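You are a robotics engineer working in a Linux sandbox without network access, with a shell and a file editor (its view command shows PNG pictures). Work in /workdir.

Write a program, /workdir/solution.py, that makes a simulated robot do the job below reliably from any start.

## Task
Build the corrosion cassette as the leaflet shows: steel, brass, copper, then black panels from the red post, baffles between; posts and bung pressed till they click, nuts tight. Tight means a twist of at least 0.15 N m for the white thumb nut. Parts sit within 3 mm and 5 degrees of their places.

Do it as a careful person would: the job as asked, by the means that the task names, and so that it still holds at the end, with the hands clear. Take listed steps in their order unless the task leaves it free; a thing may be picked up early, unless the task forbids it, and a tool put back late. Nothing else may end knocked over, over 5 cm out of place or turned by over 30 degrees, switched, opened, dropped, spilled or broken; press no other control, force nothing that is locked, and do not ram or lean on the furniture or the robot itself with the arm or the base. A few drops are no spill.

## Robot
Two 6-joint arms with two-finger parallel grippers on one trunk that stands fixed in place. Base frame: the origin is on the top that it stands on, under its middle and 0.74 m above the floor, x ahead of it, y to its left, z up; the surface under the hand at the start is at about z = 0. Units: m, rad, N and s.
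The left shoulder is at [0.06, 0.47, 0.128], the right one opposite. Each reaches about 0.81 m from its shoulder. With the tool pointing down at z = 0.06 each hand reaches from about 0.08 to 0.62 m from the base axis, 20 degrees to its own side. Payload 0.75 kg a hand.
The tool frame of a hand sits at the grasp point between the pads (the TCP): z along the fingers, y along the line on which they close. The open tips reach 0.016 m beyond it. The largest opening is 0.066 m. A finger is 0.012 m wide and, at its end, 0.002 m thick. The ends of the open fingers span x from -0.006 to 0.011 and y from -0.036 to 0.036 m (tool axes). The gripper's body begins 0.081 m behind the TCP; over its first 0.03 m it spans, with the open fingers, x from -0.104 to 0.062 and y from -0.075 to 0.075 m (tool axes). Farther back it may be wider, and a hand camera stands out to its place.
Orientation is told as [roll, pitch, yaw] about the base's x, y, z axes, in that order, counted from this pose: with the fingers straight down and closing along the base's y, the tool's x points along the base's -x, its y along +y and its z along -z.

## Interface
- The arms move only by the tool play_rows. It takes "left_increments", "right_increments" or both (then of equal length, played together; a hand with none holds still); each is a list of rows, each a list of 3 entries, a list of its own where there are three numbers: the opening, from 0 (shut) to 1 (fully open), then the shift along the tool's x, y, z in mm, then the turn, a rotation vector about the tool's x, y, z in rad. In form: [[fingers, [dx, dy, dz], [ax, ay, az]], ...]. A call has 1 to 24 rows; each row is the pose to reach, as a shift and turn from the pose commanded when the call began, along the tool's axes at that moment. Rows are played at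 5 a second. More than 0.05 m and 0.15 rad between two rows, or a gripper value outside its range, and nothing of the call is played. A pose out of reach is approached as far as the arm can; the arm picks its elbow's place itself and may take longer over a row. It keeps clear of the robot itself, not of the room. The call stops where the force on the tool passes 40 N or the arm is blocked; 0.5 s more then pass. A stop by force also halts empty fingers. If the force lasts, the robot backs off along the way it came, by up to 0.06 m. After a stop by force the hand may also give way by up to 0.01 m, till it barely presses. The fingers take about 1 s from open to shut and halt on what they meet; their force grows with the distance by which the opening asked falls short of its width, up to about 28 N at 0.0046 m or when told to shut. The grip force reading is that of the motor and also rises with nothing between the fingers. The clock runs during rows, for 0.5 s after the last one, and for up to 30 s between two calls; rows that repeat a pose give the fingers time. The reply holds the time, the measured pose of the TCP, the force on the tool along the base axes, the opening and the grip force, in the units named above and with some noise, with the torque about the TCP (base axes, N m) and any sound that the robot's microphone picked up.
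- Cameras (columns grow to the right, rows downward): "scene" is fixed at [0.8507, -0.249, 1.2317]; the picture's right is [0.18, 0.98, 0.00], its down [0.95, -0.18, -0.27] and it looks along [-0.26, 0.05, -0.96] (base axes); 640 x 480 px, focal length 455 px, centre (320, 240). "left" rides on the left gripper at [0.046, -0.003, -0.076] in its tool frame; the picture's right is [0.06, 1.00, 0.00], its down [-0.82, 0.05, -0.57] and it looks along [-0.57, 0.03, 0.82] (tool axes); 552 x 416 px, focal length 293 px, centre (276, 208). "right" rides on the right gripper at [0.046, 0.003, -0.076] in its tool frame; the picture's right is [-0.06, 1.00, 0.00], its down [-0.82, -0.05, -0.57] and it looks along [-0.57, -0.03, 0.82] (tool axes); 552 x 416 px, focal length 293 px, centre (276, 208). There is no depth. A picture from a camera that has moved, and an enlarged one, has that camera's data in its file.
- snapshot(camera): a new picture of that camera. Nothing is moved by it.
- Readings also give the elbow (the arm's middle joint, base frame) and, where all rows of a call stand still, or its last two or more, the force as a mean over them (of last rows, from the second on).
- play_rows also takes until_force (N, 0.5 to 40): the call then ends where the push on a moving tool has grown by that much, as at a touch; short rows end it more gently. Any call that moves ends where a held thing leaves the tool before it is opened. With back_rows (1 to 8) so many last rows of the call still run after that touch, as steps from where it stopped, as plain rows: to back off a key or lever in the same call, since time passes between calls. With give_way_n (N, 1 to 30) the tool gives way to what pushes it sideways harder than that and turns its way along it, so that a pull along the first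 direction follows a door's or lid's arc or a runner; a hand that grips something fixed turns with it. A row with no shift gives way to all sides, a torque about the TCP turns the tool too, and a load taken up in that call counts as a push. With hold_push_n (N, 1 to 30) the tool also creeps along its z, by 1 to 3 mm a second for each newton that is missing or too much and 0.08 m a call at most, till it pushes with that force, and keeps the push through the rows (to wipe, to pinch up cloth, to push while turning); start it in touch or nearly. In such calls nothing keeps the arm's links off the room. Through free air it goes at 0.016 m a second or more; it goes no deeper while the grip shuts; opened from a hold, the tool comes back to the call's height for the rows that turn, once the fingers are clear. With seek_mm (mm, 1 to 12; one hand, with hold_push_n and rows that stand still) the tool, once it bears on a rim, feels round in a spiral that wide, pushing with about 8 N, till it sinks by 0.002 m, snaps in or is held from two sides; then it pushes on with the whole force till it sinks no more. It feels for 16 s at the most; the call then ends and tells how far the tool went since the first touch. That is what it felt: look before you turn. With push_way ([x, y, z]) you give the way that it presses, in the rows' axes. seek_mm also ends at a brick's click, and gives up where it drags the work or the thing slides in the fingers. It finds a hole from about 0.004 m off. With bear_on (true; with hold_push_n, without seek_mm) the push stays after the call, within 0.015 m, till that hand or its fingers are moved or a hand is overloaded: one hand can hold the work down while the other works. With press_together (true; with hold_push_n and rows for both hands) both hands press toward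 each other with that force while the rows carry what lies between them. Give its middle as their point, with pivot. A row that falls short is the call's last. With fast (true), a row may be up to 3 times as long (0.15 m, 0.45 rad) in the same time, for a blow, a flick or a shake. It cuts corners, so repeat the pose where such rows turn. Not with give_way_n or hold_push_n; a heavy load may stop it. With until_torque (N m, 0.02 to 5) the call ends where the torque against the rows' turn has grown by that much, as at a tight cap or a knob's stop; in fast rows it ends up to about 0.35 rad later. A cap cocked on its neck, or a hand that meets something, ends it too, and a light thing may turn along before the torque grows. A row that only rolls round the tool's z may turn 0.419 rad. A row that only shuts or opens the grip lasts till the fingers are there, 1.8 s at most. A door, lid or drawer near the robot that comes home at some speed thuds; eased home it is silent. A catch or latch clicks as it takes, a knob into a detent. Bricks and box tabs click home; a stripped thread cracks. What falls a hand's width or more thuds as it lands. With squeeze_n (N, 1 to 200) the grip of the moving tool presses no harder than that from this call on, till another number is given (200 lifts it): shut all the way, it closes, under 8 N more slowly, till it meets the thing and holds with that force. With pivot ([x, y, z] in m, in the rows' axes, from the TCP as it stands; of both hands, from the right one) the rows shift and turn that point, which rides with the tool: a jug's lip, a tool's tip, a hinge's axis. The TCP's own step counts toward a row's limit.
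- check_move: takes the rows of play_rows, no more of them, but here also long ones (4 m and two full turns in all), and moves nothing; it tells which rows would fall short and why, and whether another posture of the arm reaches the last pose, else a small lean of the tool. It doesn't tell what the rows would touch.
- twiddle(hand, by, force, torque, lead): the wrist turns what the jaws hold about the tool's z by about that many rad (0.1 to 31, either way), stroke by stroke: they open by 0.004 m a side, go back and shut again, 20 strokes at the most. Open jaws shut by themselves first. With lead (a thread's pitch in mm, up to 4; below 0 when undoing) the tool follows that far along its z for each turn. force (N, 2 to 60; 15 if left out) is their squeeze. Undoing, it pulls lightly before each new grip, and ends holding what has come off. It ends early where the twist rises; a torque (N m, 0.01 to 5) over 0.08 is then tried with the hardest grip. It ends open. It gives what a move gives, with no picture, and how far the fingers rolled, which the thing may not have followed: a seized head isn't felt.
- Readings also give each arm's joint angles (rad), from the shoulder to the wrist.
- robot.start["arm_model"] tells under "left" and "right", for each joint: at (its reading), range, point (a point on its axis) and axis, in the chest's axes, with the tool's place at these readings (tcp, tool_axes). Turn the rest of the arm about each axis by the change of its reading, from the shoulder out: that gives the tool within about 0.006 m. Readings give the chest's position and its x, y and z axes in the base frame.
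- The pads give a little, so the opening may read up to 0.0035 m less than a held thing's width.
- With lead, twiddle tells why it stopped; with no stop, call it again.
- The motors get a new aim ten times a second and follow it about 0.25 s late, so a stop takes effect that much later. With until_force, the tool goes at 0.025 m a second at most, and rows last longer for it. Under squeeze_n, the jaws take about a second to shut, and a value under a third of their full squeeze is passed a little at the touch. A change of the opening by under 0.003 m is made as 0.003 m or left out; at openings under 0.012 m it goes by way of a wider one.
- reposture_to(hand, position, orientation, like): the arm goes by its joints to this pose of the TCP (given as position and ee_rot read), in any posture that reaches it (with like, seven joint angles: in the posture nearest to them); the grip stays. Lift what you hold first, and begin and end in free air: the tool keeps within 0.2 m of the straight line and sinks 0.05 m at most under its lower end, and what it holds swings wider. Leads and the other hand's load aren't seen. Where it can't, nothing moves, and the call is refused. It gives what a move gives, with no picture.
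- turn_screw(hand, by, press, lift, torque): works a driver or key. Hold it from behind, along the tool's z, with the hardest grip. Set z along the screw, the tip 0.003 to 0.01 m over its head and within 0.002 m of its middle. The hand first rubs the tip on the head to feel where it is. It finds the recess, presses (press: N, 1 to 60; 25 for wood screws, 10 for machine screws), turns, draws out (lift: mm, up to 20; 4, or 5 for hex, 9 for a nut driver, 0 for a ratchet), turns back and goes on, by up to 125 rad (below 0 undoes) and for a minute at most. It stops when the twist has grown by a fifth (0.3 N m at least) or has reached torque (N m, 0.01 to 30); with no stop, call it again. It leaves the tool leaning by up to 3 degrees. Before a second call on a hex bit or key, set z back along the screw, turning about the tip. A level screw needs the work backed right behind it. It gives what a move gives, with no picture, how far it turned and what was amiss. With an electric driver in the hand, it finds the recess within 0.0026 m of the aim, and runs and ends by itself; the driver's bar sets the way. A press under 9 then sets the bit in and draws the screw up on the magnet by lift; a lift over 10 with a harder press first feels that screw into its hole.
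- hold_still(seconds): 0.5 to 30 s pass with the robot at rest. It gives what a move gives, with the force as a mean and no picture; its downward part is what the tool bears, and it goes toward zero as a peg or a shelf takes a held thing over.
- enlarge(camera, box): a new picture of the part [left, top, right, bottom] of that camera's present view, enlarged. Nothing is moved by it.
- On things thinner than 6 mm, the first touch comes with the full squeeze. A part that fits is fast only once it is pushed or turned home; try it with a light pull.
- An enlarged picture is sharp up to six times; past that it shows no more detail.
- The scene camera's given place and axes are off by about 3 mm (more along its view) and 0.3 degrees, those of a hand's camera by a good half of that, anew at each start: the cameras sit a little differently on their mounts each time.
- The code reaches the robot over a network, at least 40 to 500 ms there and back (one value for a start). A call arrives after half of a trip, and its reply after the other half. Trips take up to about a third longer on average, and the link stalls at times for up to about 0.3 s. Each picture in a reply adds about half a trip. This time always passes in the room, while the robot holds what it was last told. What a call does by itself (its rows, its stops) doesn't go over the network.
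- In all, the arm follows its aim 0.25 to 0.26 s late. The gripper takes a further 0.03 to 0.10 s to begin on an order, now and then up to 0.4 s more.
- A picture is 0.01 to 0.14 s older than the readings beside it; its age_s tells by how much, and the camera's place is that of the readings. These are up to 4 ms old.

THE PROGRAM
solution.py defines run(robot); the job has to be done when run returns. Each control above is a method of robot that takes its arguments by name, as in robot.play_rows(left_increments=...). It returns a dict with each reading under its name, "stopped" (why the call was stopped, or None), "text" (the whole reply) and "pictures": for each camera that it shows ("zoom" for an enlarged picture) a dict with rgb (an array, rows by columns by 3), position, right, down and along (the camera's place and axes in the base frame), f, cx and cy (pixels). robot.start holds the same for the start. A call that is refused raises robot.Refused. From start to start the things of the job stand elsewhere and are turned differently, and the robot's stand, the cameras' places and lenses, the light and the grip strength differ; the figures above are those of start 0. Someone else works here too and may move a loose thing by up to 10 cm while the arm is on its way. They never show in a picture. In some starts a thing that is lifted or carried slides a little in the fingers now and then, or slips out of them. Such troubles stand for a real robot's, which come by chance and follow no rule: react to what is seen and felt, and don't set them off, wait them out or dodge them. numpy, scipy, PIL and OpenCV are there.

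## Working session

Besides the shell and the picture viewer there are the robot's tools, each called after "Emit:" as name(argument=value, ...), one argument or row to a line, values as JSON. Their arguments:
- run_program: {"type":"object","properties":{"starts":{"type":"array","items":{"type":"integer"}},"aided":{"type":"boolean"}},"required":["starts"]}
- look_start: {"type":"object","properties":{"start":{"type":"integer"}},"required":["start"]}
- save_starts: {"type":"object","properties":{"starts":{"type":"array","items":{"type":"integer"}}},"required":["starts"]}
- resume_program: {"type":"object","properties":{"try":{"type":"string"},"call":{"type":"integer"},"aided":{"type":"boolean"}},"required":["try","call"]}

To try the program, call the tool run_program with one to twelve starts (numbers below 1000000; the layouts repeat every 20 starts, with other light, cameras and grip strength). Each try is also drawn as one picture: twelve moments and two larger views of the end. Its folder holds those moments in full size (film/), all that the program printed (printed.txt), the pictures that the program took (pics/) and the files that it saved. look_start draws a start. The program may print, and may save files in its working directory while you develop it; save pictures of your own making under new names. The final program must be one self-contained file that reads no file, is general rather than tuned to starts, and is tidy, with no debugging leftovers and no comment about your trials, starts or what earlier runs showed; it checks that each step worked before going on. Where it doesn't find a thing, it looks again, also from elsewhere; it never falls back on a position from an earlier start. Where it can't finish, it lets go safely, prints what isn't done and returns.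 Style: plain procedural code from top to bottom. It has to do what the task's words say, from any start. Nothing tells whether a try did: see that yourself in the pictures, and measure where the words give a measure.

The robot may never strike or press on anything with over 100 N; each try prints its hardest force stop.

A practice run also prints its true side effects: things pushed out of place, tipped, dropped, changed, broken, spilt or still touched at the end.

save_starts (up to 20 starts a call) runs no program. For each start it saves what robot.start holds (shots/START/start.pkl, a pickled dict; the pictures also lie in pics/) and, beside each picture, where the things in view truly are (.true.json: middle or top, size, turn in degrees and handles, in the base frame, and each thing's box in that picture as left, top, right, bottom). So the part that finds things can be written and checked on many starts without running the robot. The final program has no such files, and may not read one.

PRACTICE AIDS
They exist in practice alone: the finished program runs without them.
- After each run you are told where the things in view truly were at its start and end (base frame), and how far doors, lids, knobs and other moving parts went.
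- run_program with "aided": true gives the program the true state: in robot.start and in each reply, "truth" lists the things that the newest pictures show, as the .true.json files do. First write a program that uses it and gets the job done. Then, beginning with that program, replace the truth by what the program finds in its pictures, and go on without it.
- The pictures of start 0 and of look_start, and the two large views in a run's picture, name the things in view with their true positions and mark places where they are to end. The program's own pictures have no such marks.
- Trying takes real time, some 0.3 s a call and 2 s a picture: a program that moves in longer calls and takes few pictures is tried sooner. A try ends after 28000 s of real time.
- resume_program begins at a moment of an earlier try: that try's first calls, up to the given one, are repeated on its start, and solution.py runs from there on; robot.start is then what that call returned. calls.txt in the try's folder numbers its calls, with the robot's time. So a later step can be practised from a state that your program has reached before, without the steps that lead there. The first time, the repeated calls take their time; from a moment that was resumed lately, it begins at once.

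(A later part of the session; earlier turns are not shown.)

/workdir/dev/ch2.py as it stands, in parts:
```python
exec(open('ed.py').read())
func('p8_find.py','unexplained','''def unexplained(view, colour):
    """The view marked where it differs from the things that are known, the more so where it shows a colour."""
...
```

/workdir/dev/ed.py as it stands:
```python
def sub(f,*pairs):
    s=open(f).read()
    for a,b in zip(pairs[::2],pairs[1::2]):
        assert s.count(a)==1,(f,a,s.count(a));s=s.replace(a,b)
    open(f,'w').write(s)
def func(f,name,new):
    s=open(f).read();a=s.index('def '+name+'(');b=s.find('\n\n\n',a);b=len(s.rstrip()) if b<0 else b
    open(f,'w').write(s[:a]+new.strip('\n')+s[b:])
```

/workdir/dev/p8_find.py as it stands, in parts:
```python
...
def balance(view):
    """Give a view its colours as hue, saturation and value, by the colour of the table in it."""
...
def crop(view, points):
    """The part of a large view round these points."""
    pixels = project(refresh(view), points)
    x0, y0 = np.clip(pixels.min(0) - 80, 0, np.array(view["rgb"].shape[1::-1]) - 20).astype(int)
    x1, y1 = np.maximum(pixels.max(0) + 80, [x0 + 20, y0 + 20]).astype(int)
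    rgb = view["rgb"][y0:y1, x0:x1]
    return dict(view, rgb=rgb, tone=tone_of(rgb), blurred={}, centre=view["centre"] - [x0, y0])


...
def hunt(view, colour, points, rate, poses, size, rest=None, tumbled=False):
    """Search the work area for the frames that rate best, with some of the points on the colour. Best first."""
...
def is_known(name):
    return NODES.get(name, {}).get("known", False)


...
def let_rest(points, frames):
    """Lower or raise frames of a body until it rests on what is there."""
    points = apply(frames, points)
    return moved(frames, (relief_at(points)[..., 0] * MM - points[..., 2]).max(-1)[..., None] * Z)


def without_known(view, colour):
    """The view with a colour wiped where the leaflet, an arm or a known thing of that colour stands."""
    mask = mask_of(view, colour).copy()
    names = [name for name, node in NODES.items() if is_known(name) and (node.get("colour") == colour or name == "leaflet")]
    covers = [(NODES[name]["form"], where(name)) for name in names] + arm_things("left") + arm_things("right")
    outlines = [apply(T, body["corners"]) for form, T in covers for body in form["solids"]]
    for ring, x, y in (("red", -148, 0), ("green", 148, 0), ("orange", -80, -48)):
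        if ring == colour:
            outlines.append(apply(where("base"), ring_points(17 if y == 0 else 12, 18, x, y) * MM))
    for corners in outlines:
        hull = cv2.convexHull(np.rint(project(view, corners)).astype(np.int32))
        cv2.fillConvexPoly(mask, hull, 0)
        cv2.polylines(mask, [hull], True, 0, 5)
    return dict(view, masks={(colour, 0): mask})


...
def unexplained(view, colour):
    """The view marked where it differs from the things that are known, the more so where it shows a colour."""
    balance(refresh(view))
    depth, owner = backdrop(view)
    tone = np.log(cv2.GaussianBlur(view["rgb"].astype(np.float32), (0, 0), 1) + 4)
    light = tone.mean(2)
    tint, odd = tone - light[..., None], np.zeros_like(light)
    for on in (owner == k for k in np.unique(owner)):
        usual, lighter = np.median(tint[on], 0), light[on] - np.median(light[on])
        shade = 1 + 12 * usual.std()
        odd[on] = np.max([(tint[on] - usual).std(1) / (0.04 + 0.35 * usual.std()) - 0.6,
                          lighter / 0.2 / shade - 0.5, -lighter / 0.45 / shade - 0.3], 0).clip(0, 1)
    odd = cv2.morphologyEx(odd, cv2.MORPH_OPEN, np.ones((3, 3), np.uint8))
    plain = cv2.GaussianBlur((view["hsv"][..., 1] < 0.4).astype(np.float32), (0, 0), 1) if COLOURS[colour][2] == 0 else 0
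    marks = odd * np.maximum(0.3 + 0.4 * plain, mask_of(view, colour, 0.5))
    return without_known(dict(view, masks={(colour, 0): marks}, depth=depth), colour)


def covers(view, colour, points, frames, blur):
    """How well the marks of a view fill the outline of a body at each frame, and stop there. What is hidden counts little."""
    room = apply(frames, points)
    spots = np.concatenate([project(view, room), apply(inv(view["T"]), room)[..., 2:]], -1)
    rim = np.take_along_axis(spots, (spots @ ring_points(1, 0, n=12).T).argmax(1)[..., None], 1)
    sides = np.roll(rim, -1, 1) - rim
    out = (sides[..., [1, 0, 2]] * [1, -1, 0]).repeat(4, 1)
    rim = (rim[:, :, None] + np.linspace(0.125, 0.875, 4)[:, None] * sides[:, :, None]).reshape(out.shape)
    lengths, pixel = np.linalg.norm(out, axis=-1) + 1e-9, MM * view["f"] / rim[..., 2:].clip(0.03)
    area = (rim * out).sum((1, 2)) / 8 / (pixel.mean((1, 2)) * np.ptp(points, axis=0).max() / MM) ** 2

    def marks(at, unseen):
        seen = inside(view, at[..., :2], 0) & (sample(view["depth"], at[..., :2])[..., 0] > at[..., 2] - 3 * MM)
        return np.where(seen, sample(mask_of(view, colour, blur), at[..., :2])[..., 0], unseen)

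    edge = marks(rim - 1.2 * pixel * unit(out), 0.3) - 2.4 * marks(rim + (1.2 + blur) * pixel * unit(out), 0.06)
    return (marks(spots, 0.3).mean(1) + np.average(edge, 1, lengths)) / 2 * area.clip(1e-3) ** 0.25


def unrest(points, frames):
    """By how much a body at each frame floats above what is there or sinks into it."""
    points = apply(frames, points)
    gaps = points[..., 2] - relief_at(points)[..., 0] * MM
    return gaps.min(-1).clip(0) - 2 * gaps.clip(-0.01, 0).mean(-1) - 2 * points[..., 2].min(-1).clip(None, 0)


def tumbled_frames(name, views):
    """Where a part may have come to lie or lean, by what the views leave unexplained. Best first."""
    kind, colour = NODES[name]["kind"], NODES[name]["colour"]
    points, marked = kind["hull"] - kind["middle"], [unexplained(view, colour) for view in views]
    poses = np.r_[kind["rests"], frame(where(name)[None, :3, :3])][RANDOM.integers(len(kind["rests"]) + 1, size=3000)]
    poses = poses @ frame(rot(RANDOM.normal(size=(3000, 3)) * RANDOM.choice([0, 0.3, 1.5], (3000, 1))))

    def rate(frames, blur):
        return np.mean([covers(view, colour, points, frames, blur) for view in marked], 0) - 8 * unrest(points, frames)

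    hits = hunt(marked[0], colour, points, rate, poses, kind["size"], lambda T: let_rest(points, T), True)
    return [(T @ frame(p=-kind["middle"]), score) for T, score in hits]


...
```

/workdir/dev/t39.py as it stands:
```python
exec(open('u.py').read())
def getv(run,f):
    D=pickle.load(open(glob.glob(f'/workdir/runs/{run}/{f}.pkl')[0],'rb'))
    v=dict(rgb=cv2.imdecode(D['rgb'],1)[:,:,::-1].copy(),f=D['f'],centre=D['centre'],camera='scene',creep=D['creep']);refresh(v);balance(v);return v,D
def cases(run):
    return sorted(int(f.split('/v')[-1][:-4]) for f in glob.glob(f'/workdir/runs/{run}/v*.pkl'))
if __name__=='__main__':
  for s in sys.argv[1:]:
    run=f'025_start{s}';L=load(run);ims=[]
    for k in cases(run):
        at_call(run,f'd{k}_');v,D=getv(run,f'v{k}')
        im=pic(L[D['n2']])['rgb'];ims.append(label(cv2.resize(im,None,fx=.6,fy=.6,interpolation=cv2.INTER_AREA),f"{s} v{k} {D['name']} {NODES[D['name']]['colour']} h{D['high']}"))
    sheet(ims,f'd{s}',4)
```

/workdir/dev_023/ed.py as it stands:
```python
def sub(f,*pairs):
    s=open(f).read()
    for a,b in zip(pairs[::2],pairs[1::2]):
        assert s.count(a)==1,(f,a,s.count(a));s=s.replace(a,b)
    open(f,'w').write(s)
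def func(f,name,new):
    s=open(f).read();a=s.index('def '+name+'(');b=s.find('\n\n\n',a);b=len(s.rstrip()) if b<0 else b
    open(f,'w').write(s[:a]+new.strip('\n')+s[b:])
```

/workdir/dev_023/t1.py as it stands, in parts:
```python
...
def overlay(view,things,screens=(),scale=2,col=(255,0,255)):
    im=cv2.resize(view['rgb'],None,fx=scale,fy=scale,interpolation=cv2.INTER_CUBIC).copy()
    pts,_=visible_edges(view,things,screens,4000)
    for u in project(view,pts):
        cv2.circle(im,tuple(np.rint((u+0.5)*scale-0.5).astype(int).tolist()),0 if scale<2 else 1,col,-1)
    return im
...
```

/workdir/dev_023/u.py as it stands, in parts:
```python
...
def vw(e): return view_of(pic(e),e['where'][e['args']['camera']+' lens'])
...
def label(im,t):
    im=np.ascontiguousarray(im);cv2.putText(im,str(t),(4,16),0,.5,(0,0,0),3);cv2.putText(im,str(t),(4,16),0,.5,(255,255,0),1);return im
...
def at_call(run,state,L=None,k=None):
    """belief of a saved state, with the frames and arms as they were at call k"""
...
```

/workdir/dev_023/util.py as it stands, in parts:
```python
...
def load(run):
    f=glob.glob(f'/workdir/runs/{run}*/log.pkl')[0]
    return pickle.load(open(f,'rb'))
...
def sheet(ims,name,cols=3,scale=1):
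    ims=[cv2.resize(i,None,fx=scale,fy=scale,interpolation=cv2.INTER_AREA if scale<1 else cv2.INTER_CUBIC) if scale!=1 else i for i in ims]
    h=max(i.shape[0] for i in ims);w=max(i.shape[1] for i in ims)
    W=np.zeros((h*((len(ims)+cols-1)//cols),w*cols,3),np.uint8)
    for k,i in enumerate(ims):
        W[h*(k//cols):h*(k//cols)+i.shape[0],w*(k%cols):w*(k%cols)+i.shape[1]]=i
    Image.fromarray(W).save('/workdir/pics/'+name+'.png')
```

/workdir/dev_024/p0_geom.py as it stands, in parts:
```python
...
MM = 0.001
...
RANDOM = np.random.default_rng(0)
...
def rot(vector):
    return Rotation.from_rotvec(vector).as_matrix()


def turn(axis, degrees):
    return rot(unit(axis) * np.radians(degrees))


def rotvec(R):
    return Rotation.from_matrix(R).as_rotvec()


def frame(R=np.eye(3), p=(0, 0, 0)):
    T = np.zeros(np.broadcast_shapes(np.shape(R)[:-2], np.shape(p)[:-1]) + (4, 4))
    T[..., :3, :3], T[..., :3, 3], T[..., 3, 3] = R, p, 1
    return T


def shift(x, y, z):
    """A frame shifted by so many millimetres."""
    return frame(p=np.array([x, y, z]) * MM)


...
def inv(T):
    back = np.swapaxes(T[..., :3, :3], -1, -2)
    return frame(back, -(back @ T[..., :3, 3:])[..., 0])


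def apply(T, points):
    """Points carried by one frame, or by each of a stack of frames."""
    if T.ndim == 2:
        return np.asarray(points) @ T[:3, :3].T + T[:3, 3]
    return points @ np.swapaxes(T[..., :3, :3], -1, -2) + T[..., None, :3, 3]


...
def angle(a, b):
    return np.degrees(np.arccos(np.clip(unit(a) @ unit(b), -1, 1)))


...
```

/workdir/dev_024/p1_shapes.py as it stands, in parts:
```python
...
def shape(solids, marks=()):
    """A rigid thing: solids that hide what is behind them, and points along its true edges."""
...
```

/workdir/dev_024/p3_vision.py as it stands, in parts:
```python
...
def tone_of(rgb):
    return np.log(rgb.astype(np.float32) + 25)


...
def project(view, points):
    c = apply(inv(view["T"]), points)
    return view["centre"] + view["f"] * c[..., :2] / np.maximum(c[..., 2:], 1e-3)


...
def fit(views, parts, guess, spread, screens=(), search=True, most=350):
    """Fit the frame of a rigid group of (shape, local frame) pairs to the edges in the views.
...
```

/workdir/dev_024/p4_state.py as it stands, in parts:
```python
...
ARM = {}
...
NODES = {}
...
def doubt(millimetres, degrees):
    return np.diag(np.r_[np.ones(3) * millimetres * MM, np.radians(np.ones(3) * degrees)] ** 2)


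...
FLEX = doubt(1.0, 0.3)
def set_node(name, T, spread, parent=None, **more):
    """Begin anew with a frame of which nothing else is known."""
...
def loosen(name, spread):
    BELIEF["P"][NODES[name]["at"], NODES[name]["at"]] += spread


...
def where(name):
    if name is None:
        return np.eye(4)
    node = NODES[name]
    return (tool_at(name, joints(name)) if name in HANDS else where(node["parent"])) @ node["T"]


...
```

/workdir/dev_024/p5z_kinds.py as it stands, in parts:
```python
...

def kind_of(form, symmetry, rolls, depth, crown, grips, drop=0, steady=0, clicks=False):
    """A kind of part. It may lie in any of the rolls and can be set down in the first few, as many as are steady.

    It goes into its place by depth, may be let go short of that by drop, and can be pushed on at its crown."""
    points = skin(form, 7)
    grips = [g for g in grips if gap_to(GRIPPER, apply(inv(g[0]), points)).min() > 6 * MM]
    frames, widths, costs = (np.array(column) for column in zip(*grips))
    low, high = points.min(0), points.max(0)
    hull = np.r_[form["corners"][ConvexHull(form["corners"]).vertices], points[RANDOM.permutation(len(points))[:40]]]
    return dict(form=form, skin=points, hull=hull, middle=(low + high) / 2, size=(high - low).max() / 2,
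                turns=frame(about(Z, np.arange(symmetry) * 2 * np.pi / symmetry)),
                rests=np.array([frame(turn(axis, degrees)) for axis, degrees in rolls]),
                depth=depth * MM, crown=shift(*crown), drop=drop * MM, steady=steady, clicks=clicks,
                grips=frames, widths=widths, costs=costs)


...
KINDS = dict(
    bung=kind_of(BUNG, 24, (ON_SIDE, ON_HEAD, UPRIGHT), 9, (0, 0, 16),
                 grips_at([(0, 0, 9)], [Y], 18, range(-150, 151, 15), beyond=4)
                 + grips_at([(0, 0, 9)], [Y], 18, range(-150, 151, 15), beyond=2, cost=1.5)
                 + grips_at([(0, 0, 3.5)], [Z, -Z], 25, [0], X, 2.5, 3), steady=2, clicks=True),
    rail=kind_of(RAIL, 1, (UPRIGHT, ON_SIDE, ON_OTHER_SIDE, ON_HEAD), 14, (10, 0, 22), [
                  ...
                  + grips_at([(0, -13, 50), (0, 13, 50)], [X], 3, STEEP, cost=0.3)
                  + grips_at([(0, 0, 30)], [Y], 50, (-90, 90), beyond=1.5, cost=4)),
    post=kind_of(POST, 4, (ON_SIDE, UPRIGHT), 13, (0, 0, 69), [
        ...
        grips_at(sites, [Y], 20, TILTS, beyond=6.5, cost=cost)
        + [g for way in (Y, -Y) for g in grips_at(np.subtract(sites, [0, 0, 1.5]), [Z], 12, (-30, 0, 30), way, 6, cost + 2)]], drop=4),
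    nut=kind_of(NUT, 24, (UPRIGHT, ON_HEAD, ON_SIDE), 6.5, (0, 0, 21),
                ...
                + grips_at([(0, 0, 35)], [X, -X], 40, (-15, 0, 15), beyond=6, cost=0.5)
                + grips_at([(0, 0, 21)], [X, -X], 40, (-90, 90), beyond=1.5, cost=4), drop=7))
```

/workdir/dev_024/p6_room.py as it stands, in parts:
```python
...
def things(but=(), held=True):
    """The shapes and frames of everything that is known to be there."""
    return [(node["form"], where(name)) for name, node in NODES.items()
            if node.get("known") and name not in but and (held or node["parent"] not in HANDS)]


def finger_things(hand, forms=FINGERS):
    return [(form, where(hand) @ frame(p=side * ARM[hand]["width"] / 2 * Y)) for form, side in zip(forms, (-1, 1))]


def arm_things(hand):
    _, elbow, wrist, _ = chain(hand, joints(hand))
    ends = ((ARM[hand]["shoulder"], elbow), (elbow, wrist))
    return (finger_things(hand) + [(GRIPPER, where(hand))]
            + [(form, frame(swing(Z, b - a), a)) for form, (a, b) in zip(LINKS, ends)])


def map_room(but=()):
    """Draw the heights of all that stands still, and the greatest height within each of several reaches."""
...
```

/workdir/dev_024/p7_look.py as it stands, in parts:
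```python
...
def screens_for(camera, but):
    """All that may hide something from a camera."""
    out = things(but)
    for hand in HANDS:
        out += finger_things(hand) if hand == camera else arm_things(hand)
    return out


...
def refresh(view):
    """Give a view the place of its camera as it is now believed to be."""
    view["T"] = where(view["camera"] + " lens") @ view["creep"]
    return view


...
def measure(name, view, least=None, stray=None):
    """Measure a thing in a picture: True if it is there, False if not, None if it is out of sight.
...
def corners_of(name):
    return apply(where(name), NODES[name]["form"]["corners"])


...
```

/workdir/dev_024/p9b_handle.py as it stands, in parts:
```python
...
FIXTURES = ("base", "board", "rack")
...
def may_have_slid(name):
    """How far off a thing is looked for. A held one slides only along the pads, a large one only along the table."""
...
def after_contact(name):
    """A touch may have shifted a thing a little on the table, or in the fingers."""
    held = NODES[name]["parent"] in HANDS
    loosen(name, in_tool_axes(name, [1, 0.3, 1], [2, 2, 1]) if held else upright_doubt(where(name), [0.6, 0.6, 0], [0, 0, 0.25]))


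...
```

View /workdir/pics/a.png

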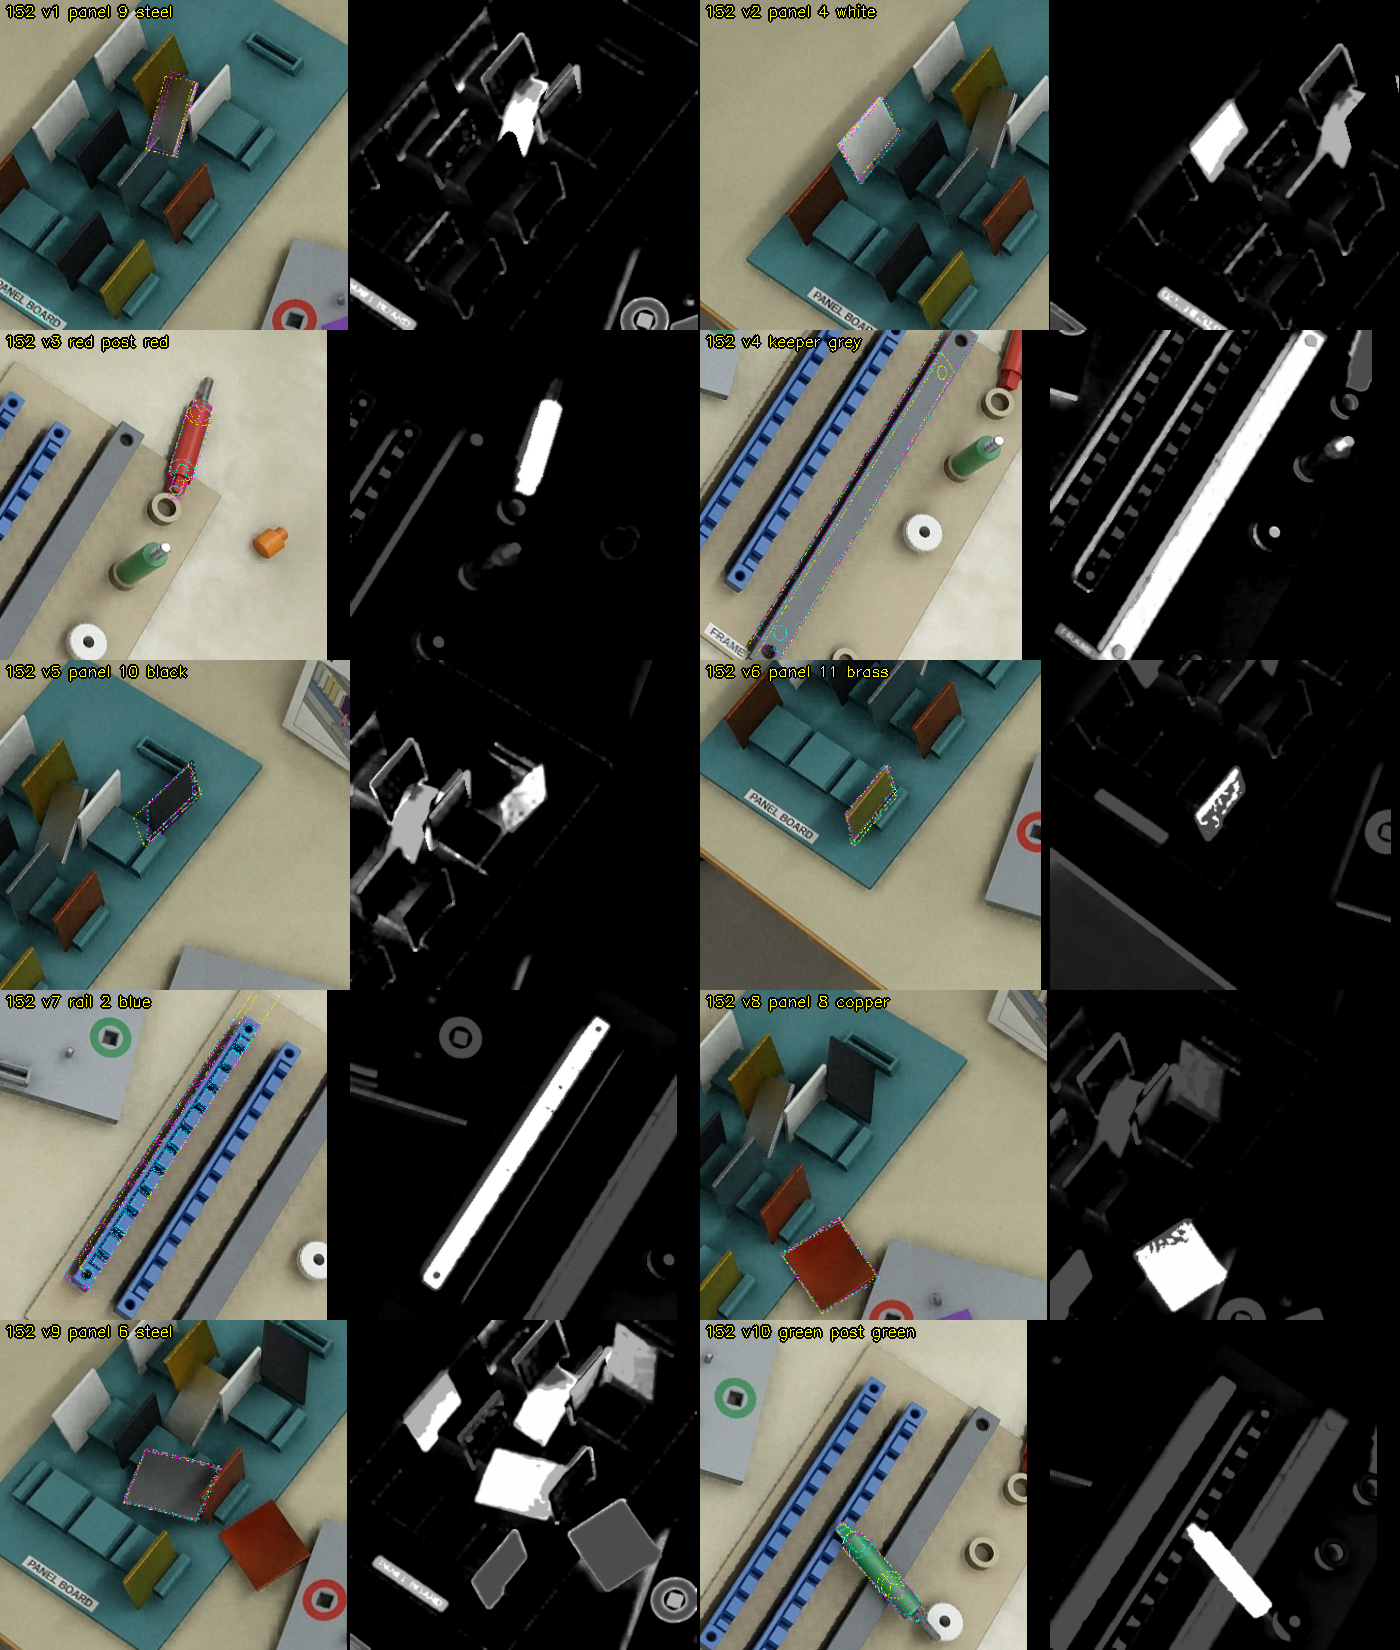

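```bash
cd /workdir/dev; cat > ch3.py <<'E'
exec(open('ed.py').read())
func('p8_find.py','tumbled_frames','''def fallen_score(name, views, frames, blur=0.7):
    """How well a part at each frame accounts for the marks in the views, and rests on what is there."""
    kind, colour = NODES[name]["kind"], NODES[name]["colour"]
    painted = kind["hull"][kind["hull"][:, 2] < 70 * MM]
    return np.mean([covers(view, colour, painted, frames, blur) for view in views], 0) - 8 * unrest(kind["hull"], frames)


def fallen_frames(name, views, tumbled=True):
    """Where a part may have come to lie, stand or lean, by the marks in the views. Best first."""
    kind, count = NODES[name]["kind"], 3000
    points, back = kind["hull"] - kind["middle"], frame(p=-kind["middle"])
    poses = np.r_[kind["rests"], [np.eye(4)]][RANDOM.integers(len(kind["rests"]) + 1, size=count)]
    poses = poses @ frame(rot(RANDOM.normal(size=(count, 3)) * RANDOM.choice([0, 0.3, 1.5], (count, 1)) * tumbled))
    hits = hunt(views[0], NODES[name]["colour"], points, lambda T, blur: fallen_score(name, views, T @ back, blur), poses,
                kind["size"], lambda T: let_rest(points, T), tumbled)
    return [(T @ back, score) for T, score in hits]


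def least_turned(kind, T, before):
    """Of the frames in which a part looks the same, the one that is most upright and turned least from how it was."""
    return min(T @ kind["alike"], key=lambda F: np.linalg.norm(rotvec(before[:3, :3].T @ F[:3, :3])) - 1.5 * F[2, 2])


def best_fallen(name, views):
    """The frame of a fallen part on which the marks and the edges in several views agree best, and its share of edges."""
    node, kind = NODES[name], NODES[name]["kind"]
    near = doubt(2, np.clip(np.degrees(3 * MM / kind["size"]), 1.5, 8))
    hits = fallen_frames(name, views, False)[:4] + fallen_frames(name, views)[:8] + fallen_frames(name, views[::-1])[:4]
    guesses = [(T, near) for T, _ in hits] + [(node.get("source", where(name)), doubt(size, size * 0.6)) for size in (3, 8, 8)]
    guesses += [(node.get("source", where(name)) @ shift(0, y, 0), near * 2) for y in range(-24, 25, 8) if kind is KINDS["panel"]]
    screens, fits = things() + finger_things(views[0]["camera"]), []
    for T, spread in guesses:
        T, _, share, count = fit(views, [(kind["form"], np.eye(4))], least_turned(kind, T, where(name)), spread, screens, most=900)
        fits.append((fallen_score(name, views, T[None])[0], count * (share - 0.55), count, T, share))
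    longest = max(entry[2] for entry in fits) + 1
    FITS[:]=sorted([(entry[0] + 1.5 * entry[1] / longest,k)+entry for k,entry in enumerate(fits)],key=lambda e:-e[0])
    return max(fits, key=lambda entry: entry[0] + 1.5 * entry[1] / longest)[3:]
FITS=[]
''')
sub('p5z_kinds.py','def kind_of(form, symmetry, rolls, depth, crown, grips, drop=0, steady=0, clicks=False):',
 'def kind_of(form, symmetry, rolls, depth, crown, grips, drop=0, steady=0, clicks=False, flips=()):')
sub('p5z_kinds.py','''    return dict(form=form, skin=points, hull=hull, middle=(low + high) / 2, size=(high - low).max() / 2,
''','''    alike = np.array([np.eye(3)] + [turn(Z, a) @ turn(Y, b) for a in (0, 180) for b in flips])
    return dict(form=form, skin=points, hull=hull, middle=(low + high) / 2, size=(high - low).max() / 2,
                alike=frame(alike, (low + high) / 2) @ frame(p=-(low + high) / 2),
''')
sub('p5z_kinds.py','beyond=1.5, cost=4)),','beyond=1.5, cost=4), flips=(0, 180)),')
sub('p5z_kinds.py',']], drop=4),',']], drop=4, flips=(0, 180)),')
sub('p5z_kinds.py','cost=4), drop=7))','cost=4), drop=7, flips=(0, 90, 180, 270)))')
E
python3 ch3.py
cat > t42.py <<'E'
exec(open('t39.py').read().split("if __name__")[0])
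import time
ims=[];OUT={}
for s in sys.argv[1].split(','):
    run=f'025_start{s}';L=load(run);found={}
    for k in cases(run):
        if len(sys.argv)>2 and str(k) not in sys.argv[2].split(','): continue
        at_call(run,f'd{k}_');v,D=getv(run,f'v{k}');n=D['name'];col=NODES[n]['colour'];NODES[n]['source']=D['before']
        for f in FIXTURES: after_contact(f);measure(f,crop(v,corners_of(f)),0.5,may_have_slid(f))
        for m,T in found.items():
            if m!=n:
                set_node(m,T,doubt(1,2));NODES[m]['known']=bool(measure(m,crop(v,corners_of(m)),0.55))
        map_room();t=time.time()
        u=unexplained(v,col)
        e=L[D['n1']];h=D['hand'];ARM[h].update(e['arm'][h])
        hv=dict(vw(e),camera=h,creep=np.eye(4));loosen(h,FLEX)
        for f in FIXTURES: measure(f,hv,stray=may_have_slid(f))
        hu=unexplained(hv,col);refresh(u)
        T,share=best_fallen(n,[hu,u]);t=time.time()-t
        print(s,k,n,col,round(t),[(f[1],round(float(f[0]),2),round(float(f[2]),2),round(f[6],2),round(angle(f[5][:3,2],Z))) for f in FITS[:4]],flush=True)
        if share>.6: found[n]=T;OUT[s,k]=T
        c=crop(v,apply(T,NODES[n]['kind']['hull']));im=overlay(c,[(NODES[n]['form'],T)],things(),scale=1)
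        f=min(300/im.shape[0],400/im.shape[1])
        ims+=[label(cv2.resize(im,None,fx=f,fy=f),f"{s} v{k} {n} {col} {share:.2f}"),cv2.resize(overlay(hu,[(NODES[n]['form'],T)],things()),None,fx=.72,fy=.72)]
    pickle.dump(OUT,open(f'fallen_{s}.pkl','wb'))
sheet(ims,'a',4)
E
rm -f ../pics/a.png; python3 t42.py 152
```

```text
Traceback (most recent call last):
  File "/workdir/dev/t42.py", line 19, in <module>
    T,share=best_fallen(n,[hu,u]);t=time.time()-t
            ~~~~~~~~~~~^^^^^^^^^^
  File "/workdir/dev/p8_find.py", line 315, in best_fallen
    T, _, share, count = fit(views, [(kind["form"], np.eye(4))], least_turned(kind, T, where(name)), spread, screens, most=900)
                         ~~~^^^^^^^^^^^^^^^^^^^^^^^^^^^^^^^^^^^^^^^^^^^^^^^^^^^^^^^^^^^^^^^^^^^^^^^^^^^^^^^^^^^^^^^^^^^^^^^^^^^
  File "/workdir/dev/p3_vision.py", line 152, in fit
    rates = edge_profiles(view, points, ways, T, 7)[2] @ root
            ~~~~~~~~~~~~~^^^^^^^^^^^^^^^^^^^^^^^^^^
  File "/workdir/dev/p3_vision.py", line 105, in edge_profiles
    if blur not in view["blurred"]:
                   ~~~~^^^^^^^^^^^
KeyError: 'blurred'
```

```bash
cd /workdir/dev; cat > ch4.py <<'E'
exec(open('ed.py').read())
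sub('p8_find.py','''    balance(refresh(view))
    depth''','''    depth''')
sub('p8_find.py','''    rgb = view["rgb"][y0:y1, x0:x1]
    return dict(view, rgb=rgb, tone=tone_of(rgb), blurred={}, centre=view["centre"] - [x0, y0])''','''    rgb, hsv = view["rgb"][y0:y1, x0:x1], view["hsv"][y0:y1, x0:x1]
    return dict(view, rgb=rgb, hsv=hsv, tone=tone_of(rgb), blurred={}, masks={}, centre=view["centre"] - [x0, y0])''')
sub('t42.py','u=unexplained(v,col)','u=unexplained(v,col);H=fallen_frames(n,[u]);spot=apply(H[0][0],NODES[n]["kind"]["middle"]);print("spot",np.round(spot*1e3),"last",np.round(D["last"][:3,3]*1e3),round(time.time()-t));sz=NODES[n]["kind"]["size"];u=unexplained(crop(v,np.r_[spot+sz*np.r_[np.eye(3),-np.eye(3)]]),col)')
sub('t42.py','hu=unexplained(hv,col)','balance(refresh(hv));hu=unexplained(hv,col)')
E
python3 ch4.py; rm -f ../pics/a.png; python3 t42.py 152
```

```text
spot [552. -87.  20.] last [ 435. -118.  132.] 2
152 0 tag purple 6 [(3, 0.63, 0.34, 0.98, 89), (2, 0.6, 0.38, 0.7, 49), (0, 0.36, 0.36, 0.55, 41), (1, 0.34, 0.38, 0.52, 67)]
spot [ 490. -311.   39.] last [ 511. -297.  154.] 4
152 1 panel 9 steel 8 [(0, 1.0, 1.0, 0.0, 64), (1, 0.96, 0.96, 0.0, 58), (2, 0.39, 0.24, 0.79, 74), (3, 0.27, 0.27, 0.0, 86)]
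spot [ 549. -391.   36.] last [ 558. -381.   39.] 4
152 2 panel 4 white 9 [(0, 0.96, 0.96, 0.0, 65), (1, 0.96, 0.96, 0.0, 81), (2, 0.95, 0.95, 0.0, 78), (3, 0.95, 0.95, 0.0, 82)]
spot [379. 355.  67.] last [386. 364.  49.] 3
152 3 red post red 9 [(1, 0.73, 0.22, 0.89, 98), (0, 0.11, 0.22, 0.48, 38), (2, 0.09, 0.2, 0.47, 37), (5, 0.05, 0.02, 0.58, 8)]
spot [529. 312.  25.] last [525. 315.  46.] 4
152 4 keeper grey 9 [(4, 0.64, 0.03, 0.96, 2), (5, 0.63, 0.03, 0.96, 3), (6, 0.62, 0.03, 0.96, 3), (2, 0.6, 0.6, 0.0, 89)]
spot [ 490. -312.   36.] last [ 427. -251.  159.] 3
152 5 panel 10 black 8 [(0, 0.23, 0.23, 0.0, 70), (1, 0.23, 0.23, 0.0, 61), (2, 0.23, 0.23, 0.0, 52), (3, 0.23, 0.23, 0.0, 49)]
spot [ 626. -249.   36.] last [ 632. -252.   36.] 2
152 6 panel 11 brass 6 [(0, 0.91, 0.91, 0.0, 64), (1, 0.91, 0.91, 0.0, 55), (2, 0.9, 0.9, 0.0, 64), (3, 0.89, 0.89, 0.0, 62)]
spot [525. 227.  38.] last [522. 230.  39.] 3
152 7 rail 2 blue 9 [(0, 0.62, 0.62, 0.0, 78), (1, 0.61, 0.61, 0.0, 119), (2, 0.61, 0.61, 0.0, 129), (4, 0.6, 0.17, 0.86, 1)]
spot [ 559. -196.   31.] last [ 456. -236.  134.] 2
152 8 panel 8 copper 8 [(0, 0.88, 0.3, 0.96, 82), (1, 0.82, 0.3, 0.97, 81), (3, 0.44, 0.27, 0.67, 38), (2, 0.38, 0.31, 0.6, 39)]
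spot [ 562. -284.   36.] last [ 552. -297.   38.] 3
152 9 panel 6 steel 9 [(1, 0.95, 0.95, 0.0, 65), (2, 0.95, 0.95, 0.0, 67), (0, 0.94, 0.94, 0.0, 61), (3, 0.94, 0.94, 0.0, 60)]
spot [532. 315.  38.] last [466. 266. 145.] 3
152 10 green post green 8 [(2, 0.57, 0.2, 0.81, 86), (1, 0.16, 0.21, 0.52, 76), (0, 0.09, 0.19, 0.48, 122), (3, -0.06, 0.22, 0.36, 51)]
```

```bash
cd /workdir/dev; cat > ch5.py <<'E'
exec(open('ed.py').read())
sub('p8_find.py','area.clip(1e-3) ** 0.25','area.clip(1e-3, 1) ** 0.25 * (spots[..., 2].min(1) > 0.03)')
E
python3 ch5.py; rm -f ../pics/a.png; python3 t42.py 152 | grep -v spot
```

```text
152 0 tag purple 6 [(2, 0.73, 0.31, 0.98, 90), (3, 0.52, 0.37, 0.65, 52), (1, 0.5, 0.37, 0.64, 52), (0, 0.39, 0.24, 1.0, 82)]
152 1 panel 9 steel 8 [(2, 0.3, 0.24, 0.62, 84), (0, 0.26, 0.24, 0.59, 89), (1, 0.24, 0.23, 0.56, 63), (3, 0.21, 0.18, 0.59, 57)]
152 2 panel 4 white 8 [(8, 0.77, 0.2, 0.93, 5), (4, 0.77, 0.2, 0.93, 5), (5, 0.76, 0.2, 0.93, 5), (10, 0.76, 0.2, 0.93, 5)]
152 3 red post red 9 [(1, 0.62, 0.21, 0.86, 98), (2, 0.21, 0.21, 0.55, 145), (0, 0.07, 0.21, 0.44, 38), (3, 0.06, 0.18, 0.44, 101)]
152 4 keeper grey 10 [(4, 0.4, 0.03, 0.96, 2), (6, 0.39, 0.03, 0.96, 3), (5, 0.39, 0.03, 0.96, 3), (3, 0.15, 0.15, 0.0, 70)]
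152 5 panel 10 black 8 [(11, 0.4, 0.12, 0.8, 5), (12, 0.34, 0.11, 0.75, 8), (13, 0.33, 0.11, 0.7, 7), (9, 0.33, 0.13, 1.0, 4)]
152 6 panel 11 brass 6 [(8, 0.67, 0.17, 0.97, 2), (4, 0.65, 0.18, 0.96, 1), (9, 0.65, 0.18, 0.93, 1), (5, 0.64, 0.17, 0.95, 2)]
152 7 rail 2 blue 11 [(4, 0.52, 0.17, 0.85, 1), (2, 0.13, 0.16, 0.51, 158), (0, 0.11, 0.14, 0.51, 149), (3, 0.03, 0.16, 0.41, 125)]
152 8 panel 8 copper 8 [(3, 0.84, 0.3, 0.96, 82), (0, 0.77, 0.29, 0.93, 81), (1, 0.38, 0.3, 0.61, 38), (2, 0.35, 0.31, 0.58, 39)]
152 9 panel 6 steel 10 [(1, 0.62, 0.28, 0.94, 88), (0, 0.39, 0.18, 0.75, 90), (2, 0.07, 0.21, 0.43, 71), (12, -0.0, 0.06, 0.49, 21)]
152 10 green post green 8 [(3, 0.52, 0.18, 0.8, 85), (1, 0.21, 0.21, 0.55, 118), (2, 0.2, 0.21, 0.54, 71), (0, -0.04, 0.02, 0.51, 108)]
```

```bash
cd /workdir/dev; cat > ch6.py <<'E'
exec(open('ed.py').read())
sub('p8_find.py','''    names = [name for name, node in NODES.items() if is_known(name) and (node.get("colour") == colour or name == "leaflet")]
    covers = [(NODES[name]["form"], where(name)) for name in names] + arm_things("left") + arm_things("right")
    outlines = [apply(T, body["corners"]) for form, T in covers for body in form["solids"]]
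''','''    others = [name for name, node in NODES.items() if node.get("colour") != colour and name != "leaflet"]
    outlines = [apply(T, body["corners"]) for form, T in screens_for(view["camera"], others) for body in form["solids"]]
''')
sub('p8_find.py','''    for corners in outlines:
        hull = cv2.convexHull(np.rint(project(view, corners)).astype(np.int32))
        cv2.fillConvexPoly(mask, hull, 0)
        cv2.polylines(mask, [hull], True, 0, 5)
''','''    for corners in outlines:
        if apply(inv(view["T"]), corners)[:, 2].min() > 0:
            hull = cv2.convexHull(np.rint(project(view, corners)).astype(np.int32))
            cv2.fillConvexPoly(mask, hull, 0)
            cv2.polylines(mask, [hull], True, 0, 5)
''')
E
python3 ch6.py; rm -f ../pics/a.png; python3 t42.py 152 | grep -v spot
```

```text
152 0 tag purple 10 [(15, 0.94, 0.65, 1.0, 89), (14, 0.9, 0.58, 0.88, 90), (13, 0.71, 0.56, 0.89, 86), (7, 0.7, 0.56, 0.98, 90)]
152 1 panel 9 steel 13 [(15, 0.39, 0.21, 0.72, 78), (14, 0.34, 0.22, 0.68, 73), (13, 0.33, 0.24, 0.71, 95), (0, 0.3, 0.2, 0.81, 93)]
152 2 panel 4 white 13 [(12, 0.92, 0.43, 0.93, 5), (17, 0.9, 0.43, 0.93, 5), (18, 0.9, 0.43, 0.93, 5), (4, 0.9, 0.44, 0.93, 5)]
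152 3 red post red 15 [(5, 0.89, 0.4, 0.9, 98), (14, 0.85, 0.38, 0.88, 97), (15, 0.84, 0.37, 0.89, 97), (13, 0.83, 0.37, 0.88, 97)]
152 4 keeper grey 19 [(12, 0.55, 0.14, 0.86, 14), (0, 0.44, 0.07, 0.97, 2), (16, 0.42, 0.06, 0.96, 2), (17, 0.41, 0.07, 0.96, 3)]
152 5 panel 10 black 13 [(0, 0.43, 0.25, 0.81, 93), (6, 0.4, 0.24, 0.66, 67), (9, 0.36, 0.23, 0.64, 67), (12, 0.33, 0.25, 0.9, 87)]
152 6 panel 11 brass 9 [(20, 0.61, 0.21, 0.95, 2), (18, 0.58, 0.2, 0.92, 1), (16, 0.57, 0.21, 0.87, 1), (17, 0.56, 0.21, 0.88, 2)]
152 7 rail 2 blue 19 [(16, 0.64, 0.28, 0.85, 1), (18, 0.63, 0.28, 0.85, 1), (17, 0.63, 0.28, 0.84, 1), (1, 0.63, 0.28, 0.84, 1)]
152 8 panel 8 copper 11 [(1, 1.08, 0.58, 0.96, 82), (5, 1.08, 0.58, 0.96, 81), (12, 1.07, 0.58, 0.97, 81), (13, 1.06, 0.58, 0.95, 82)]
152 9 panel 6 steel 14 [(4, 0.88, 0.47, 0.97, 91), (13, 0.87, 0.48, 0.95, 88), (1, 0.86, 0.48, 0.95, 89), (12, 0.85, 0.48, 0.93, 89)]
152 10 green post green 14 [(5, 0.83, 0.37, 0.88, 91), (13, 0.82, 0.37, 0.88, 91), (14, 0.78, 0.36, 0.84, 91), (12, 0.78, 0.38, 0.84, 91)]
```

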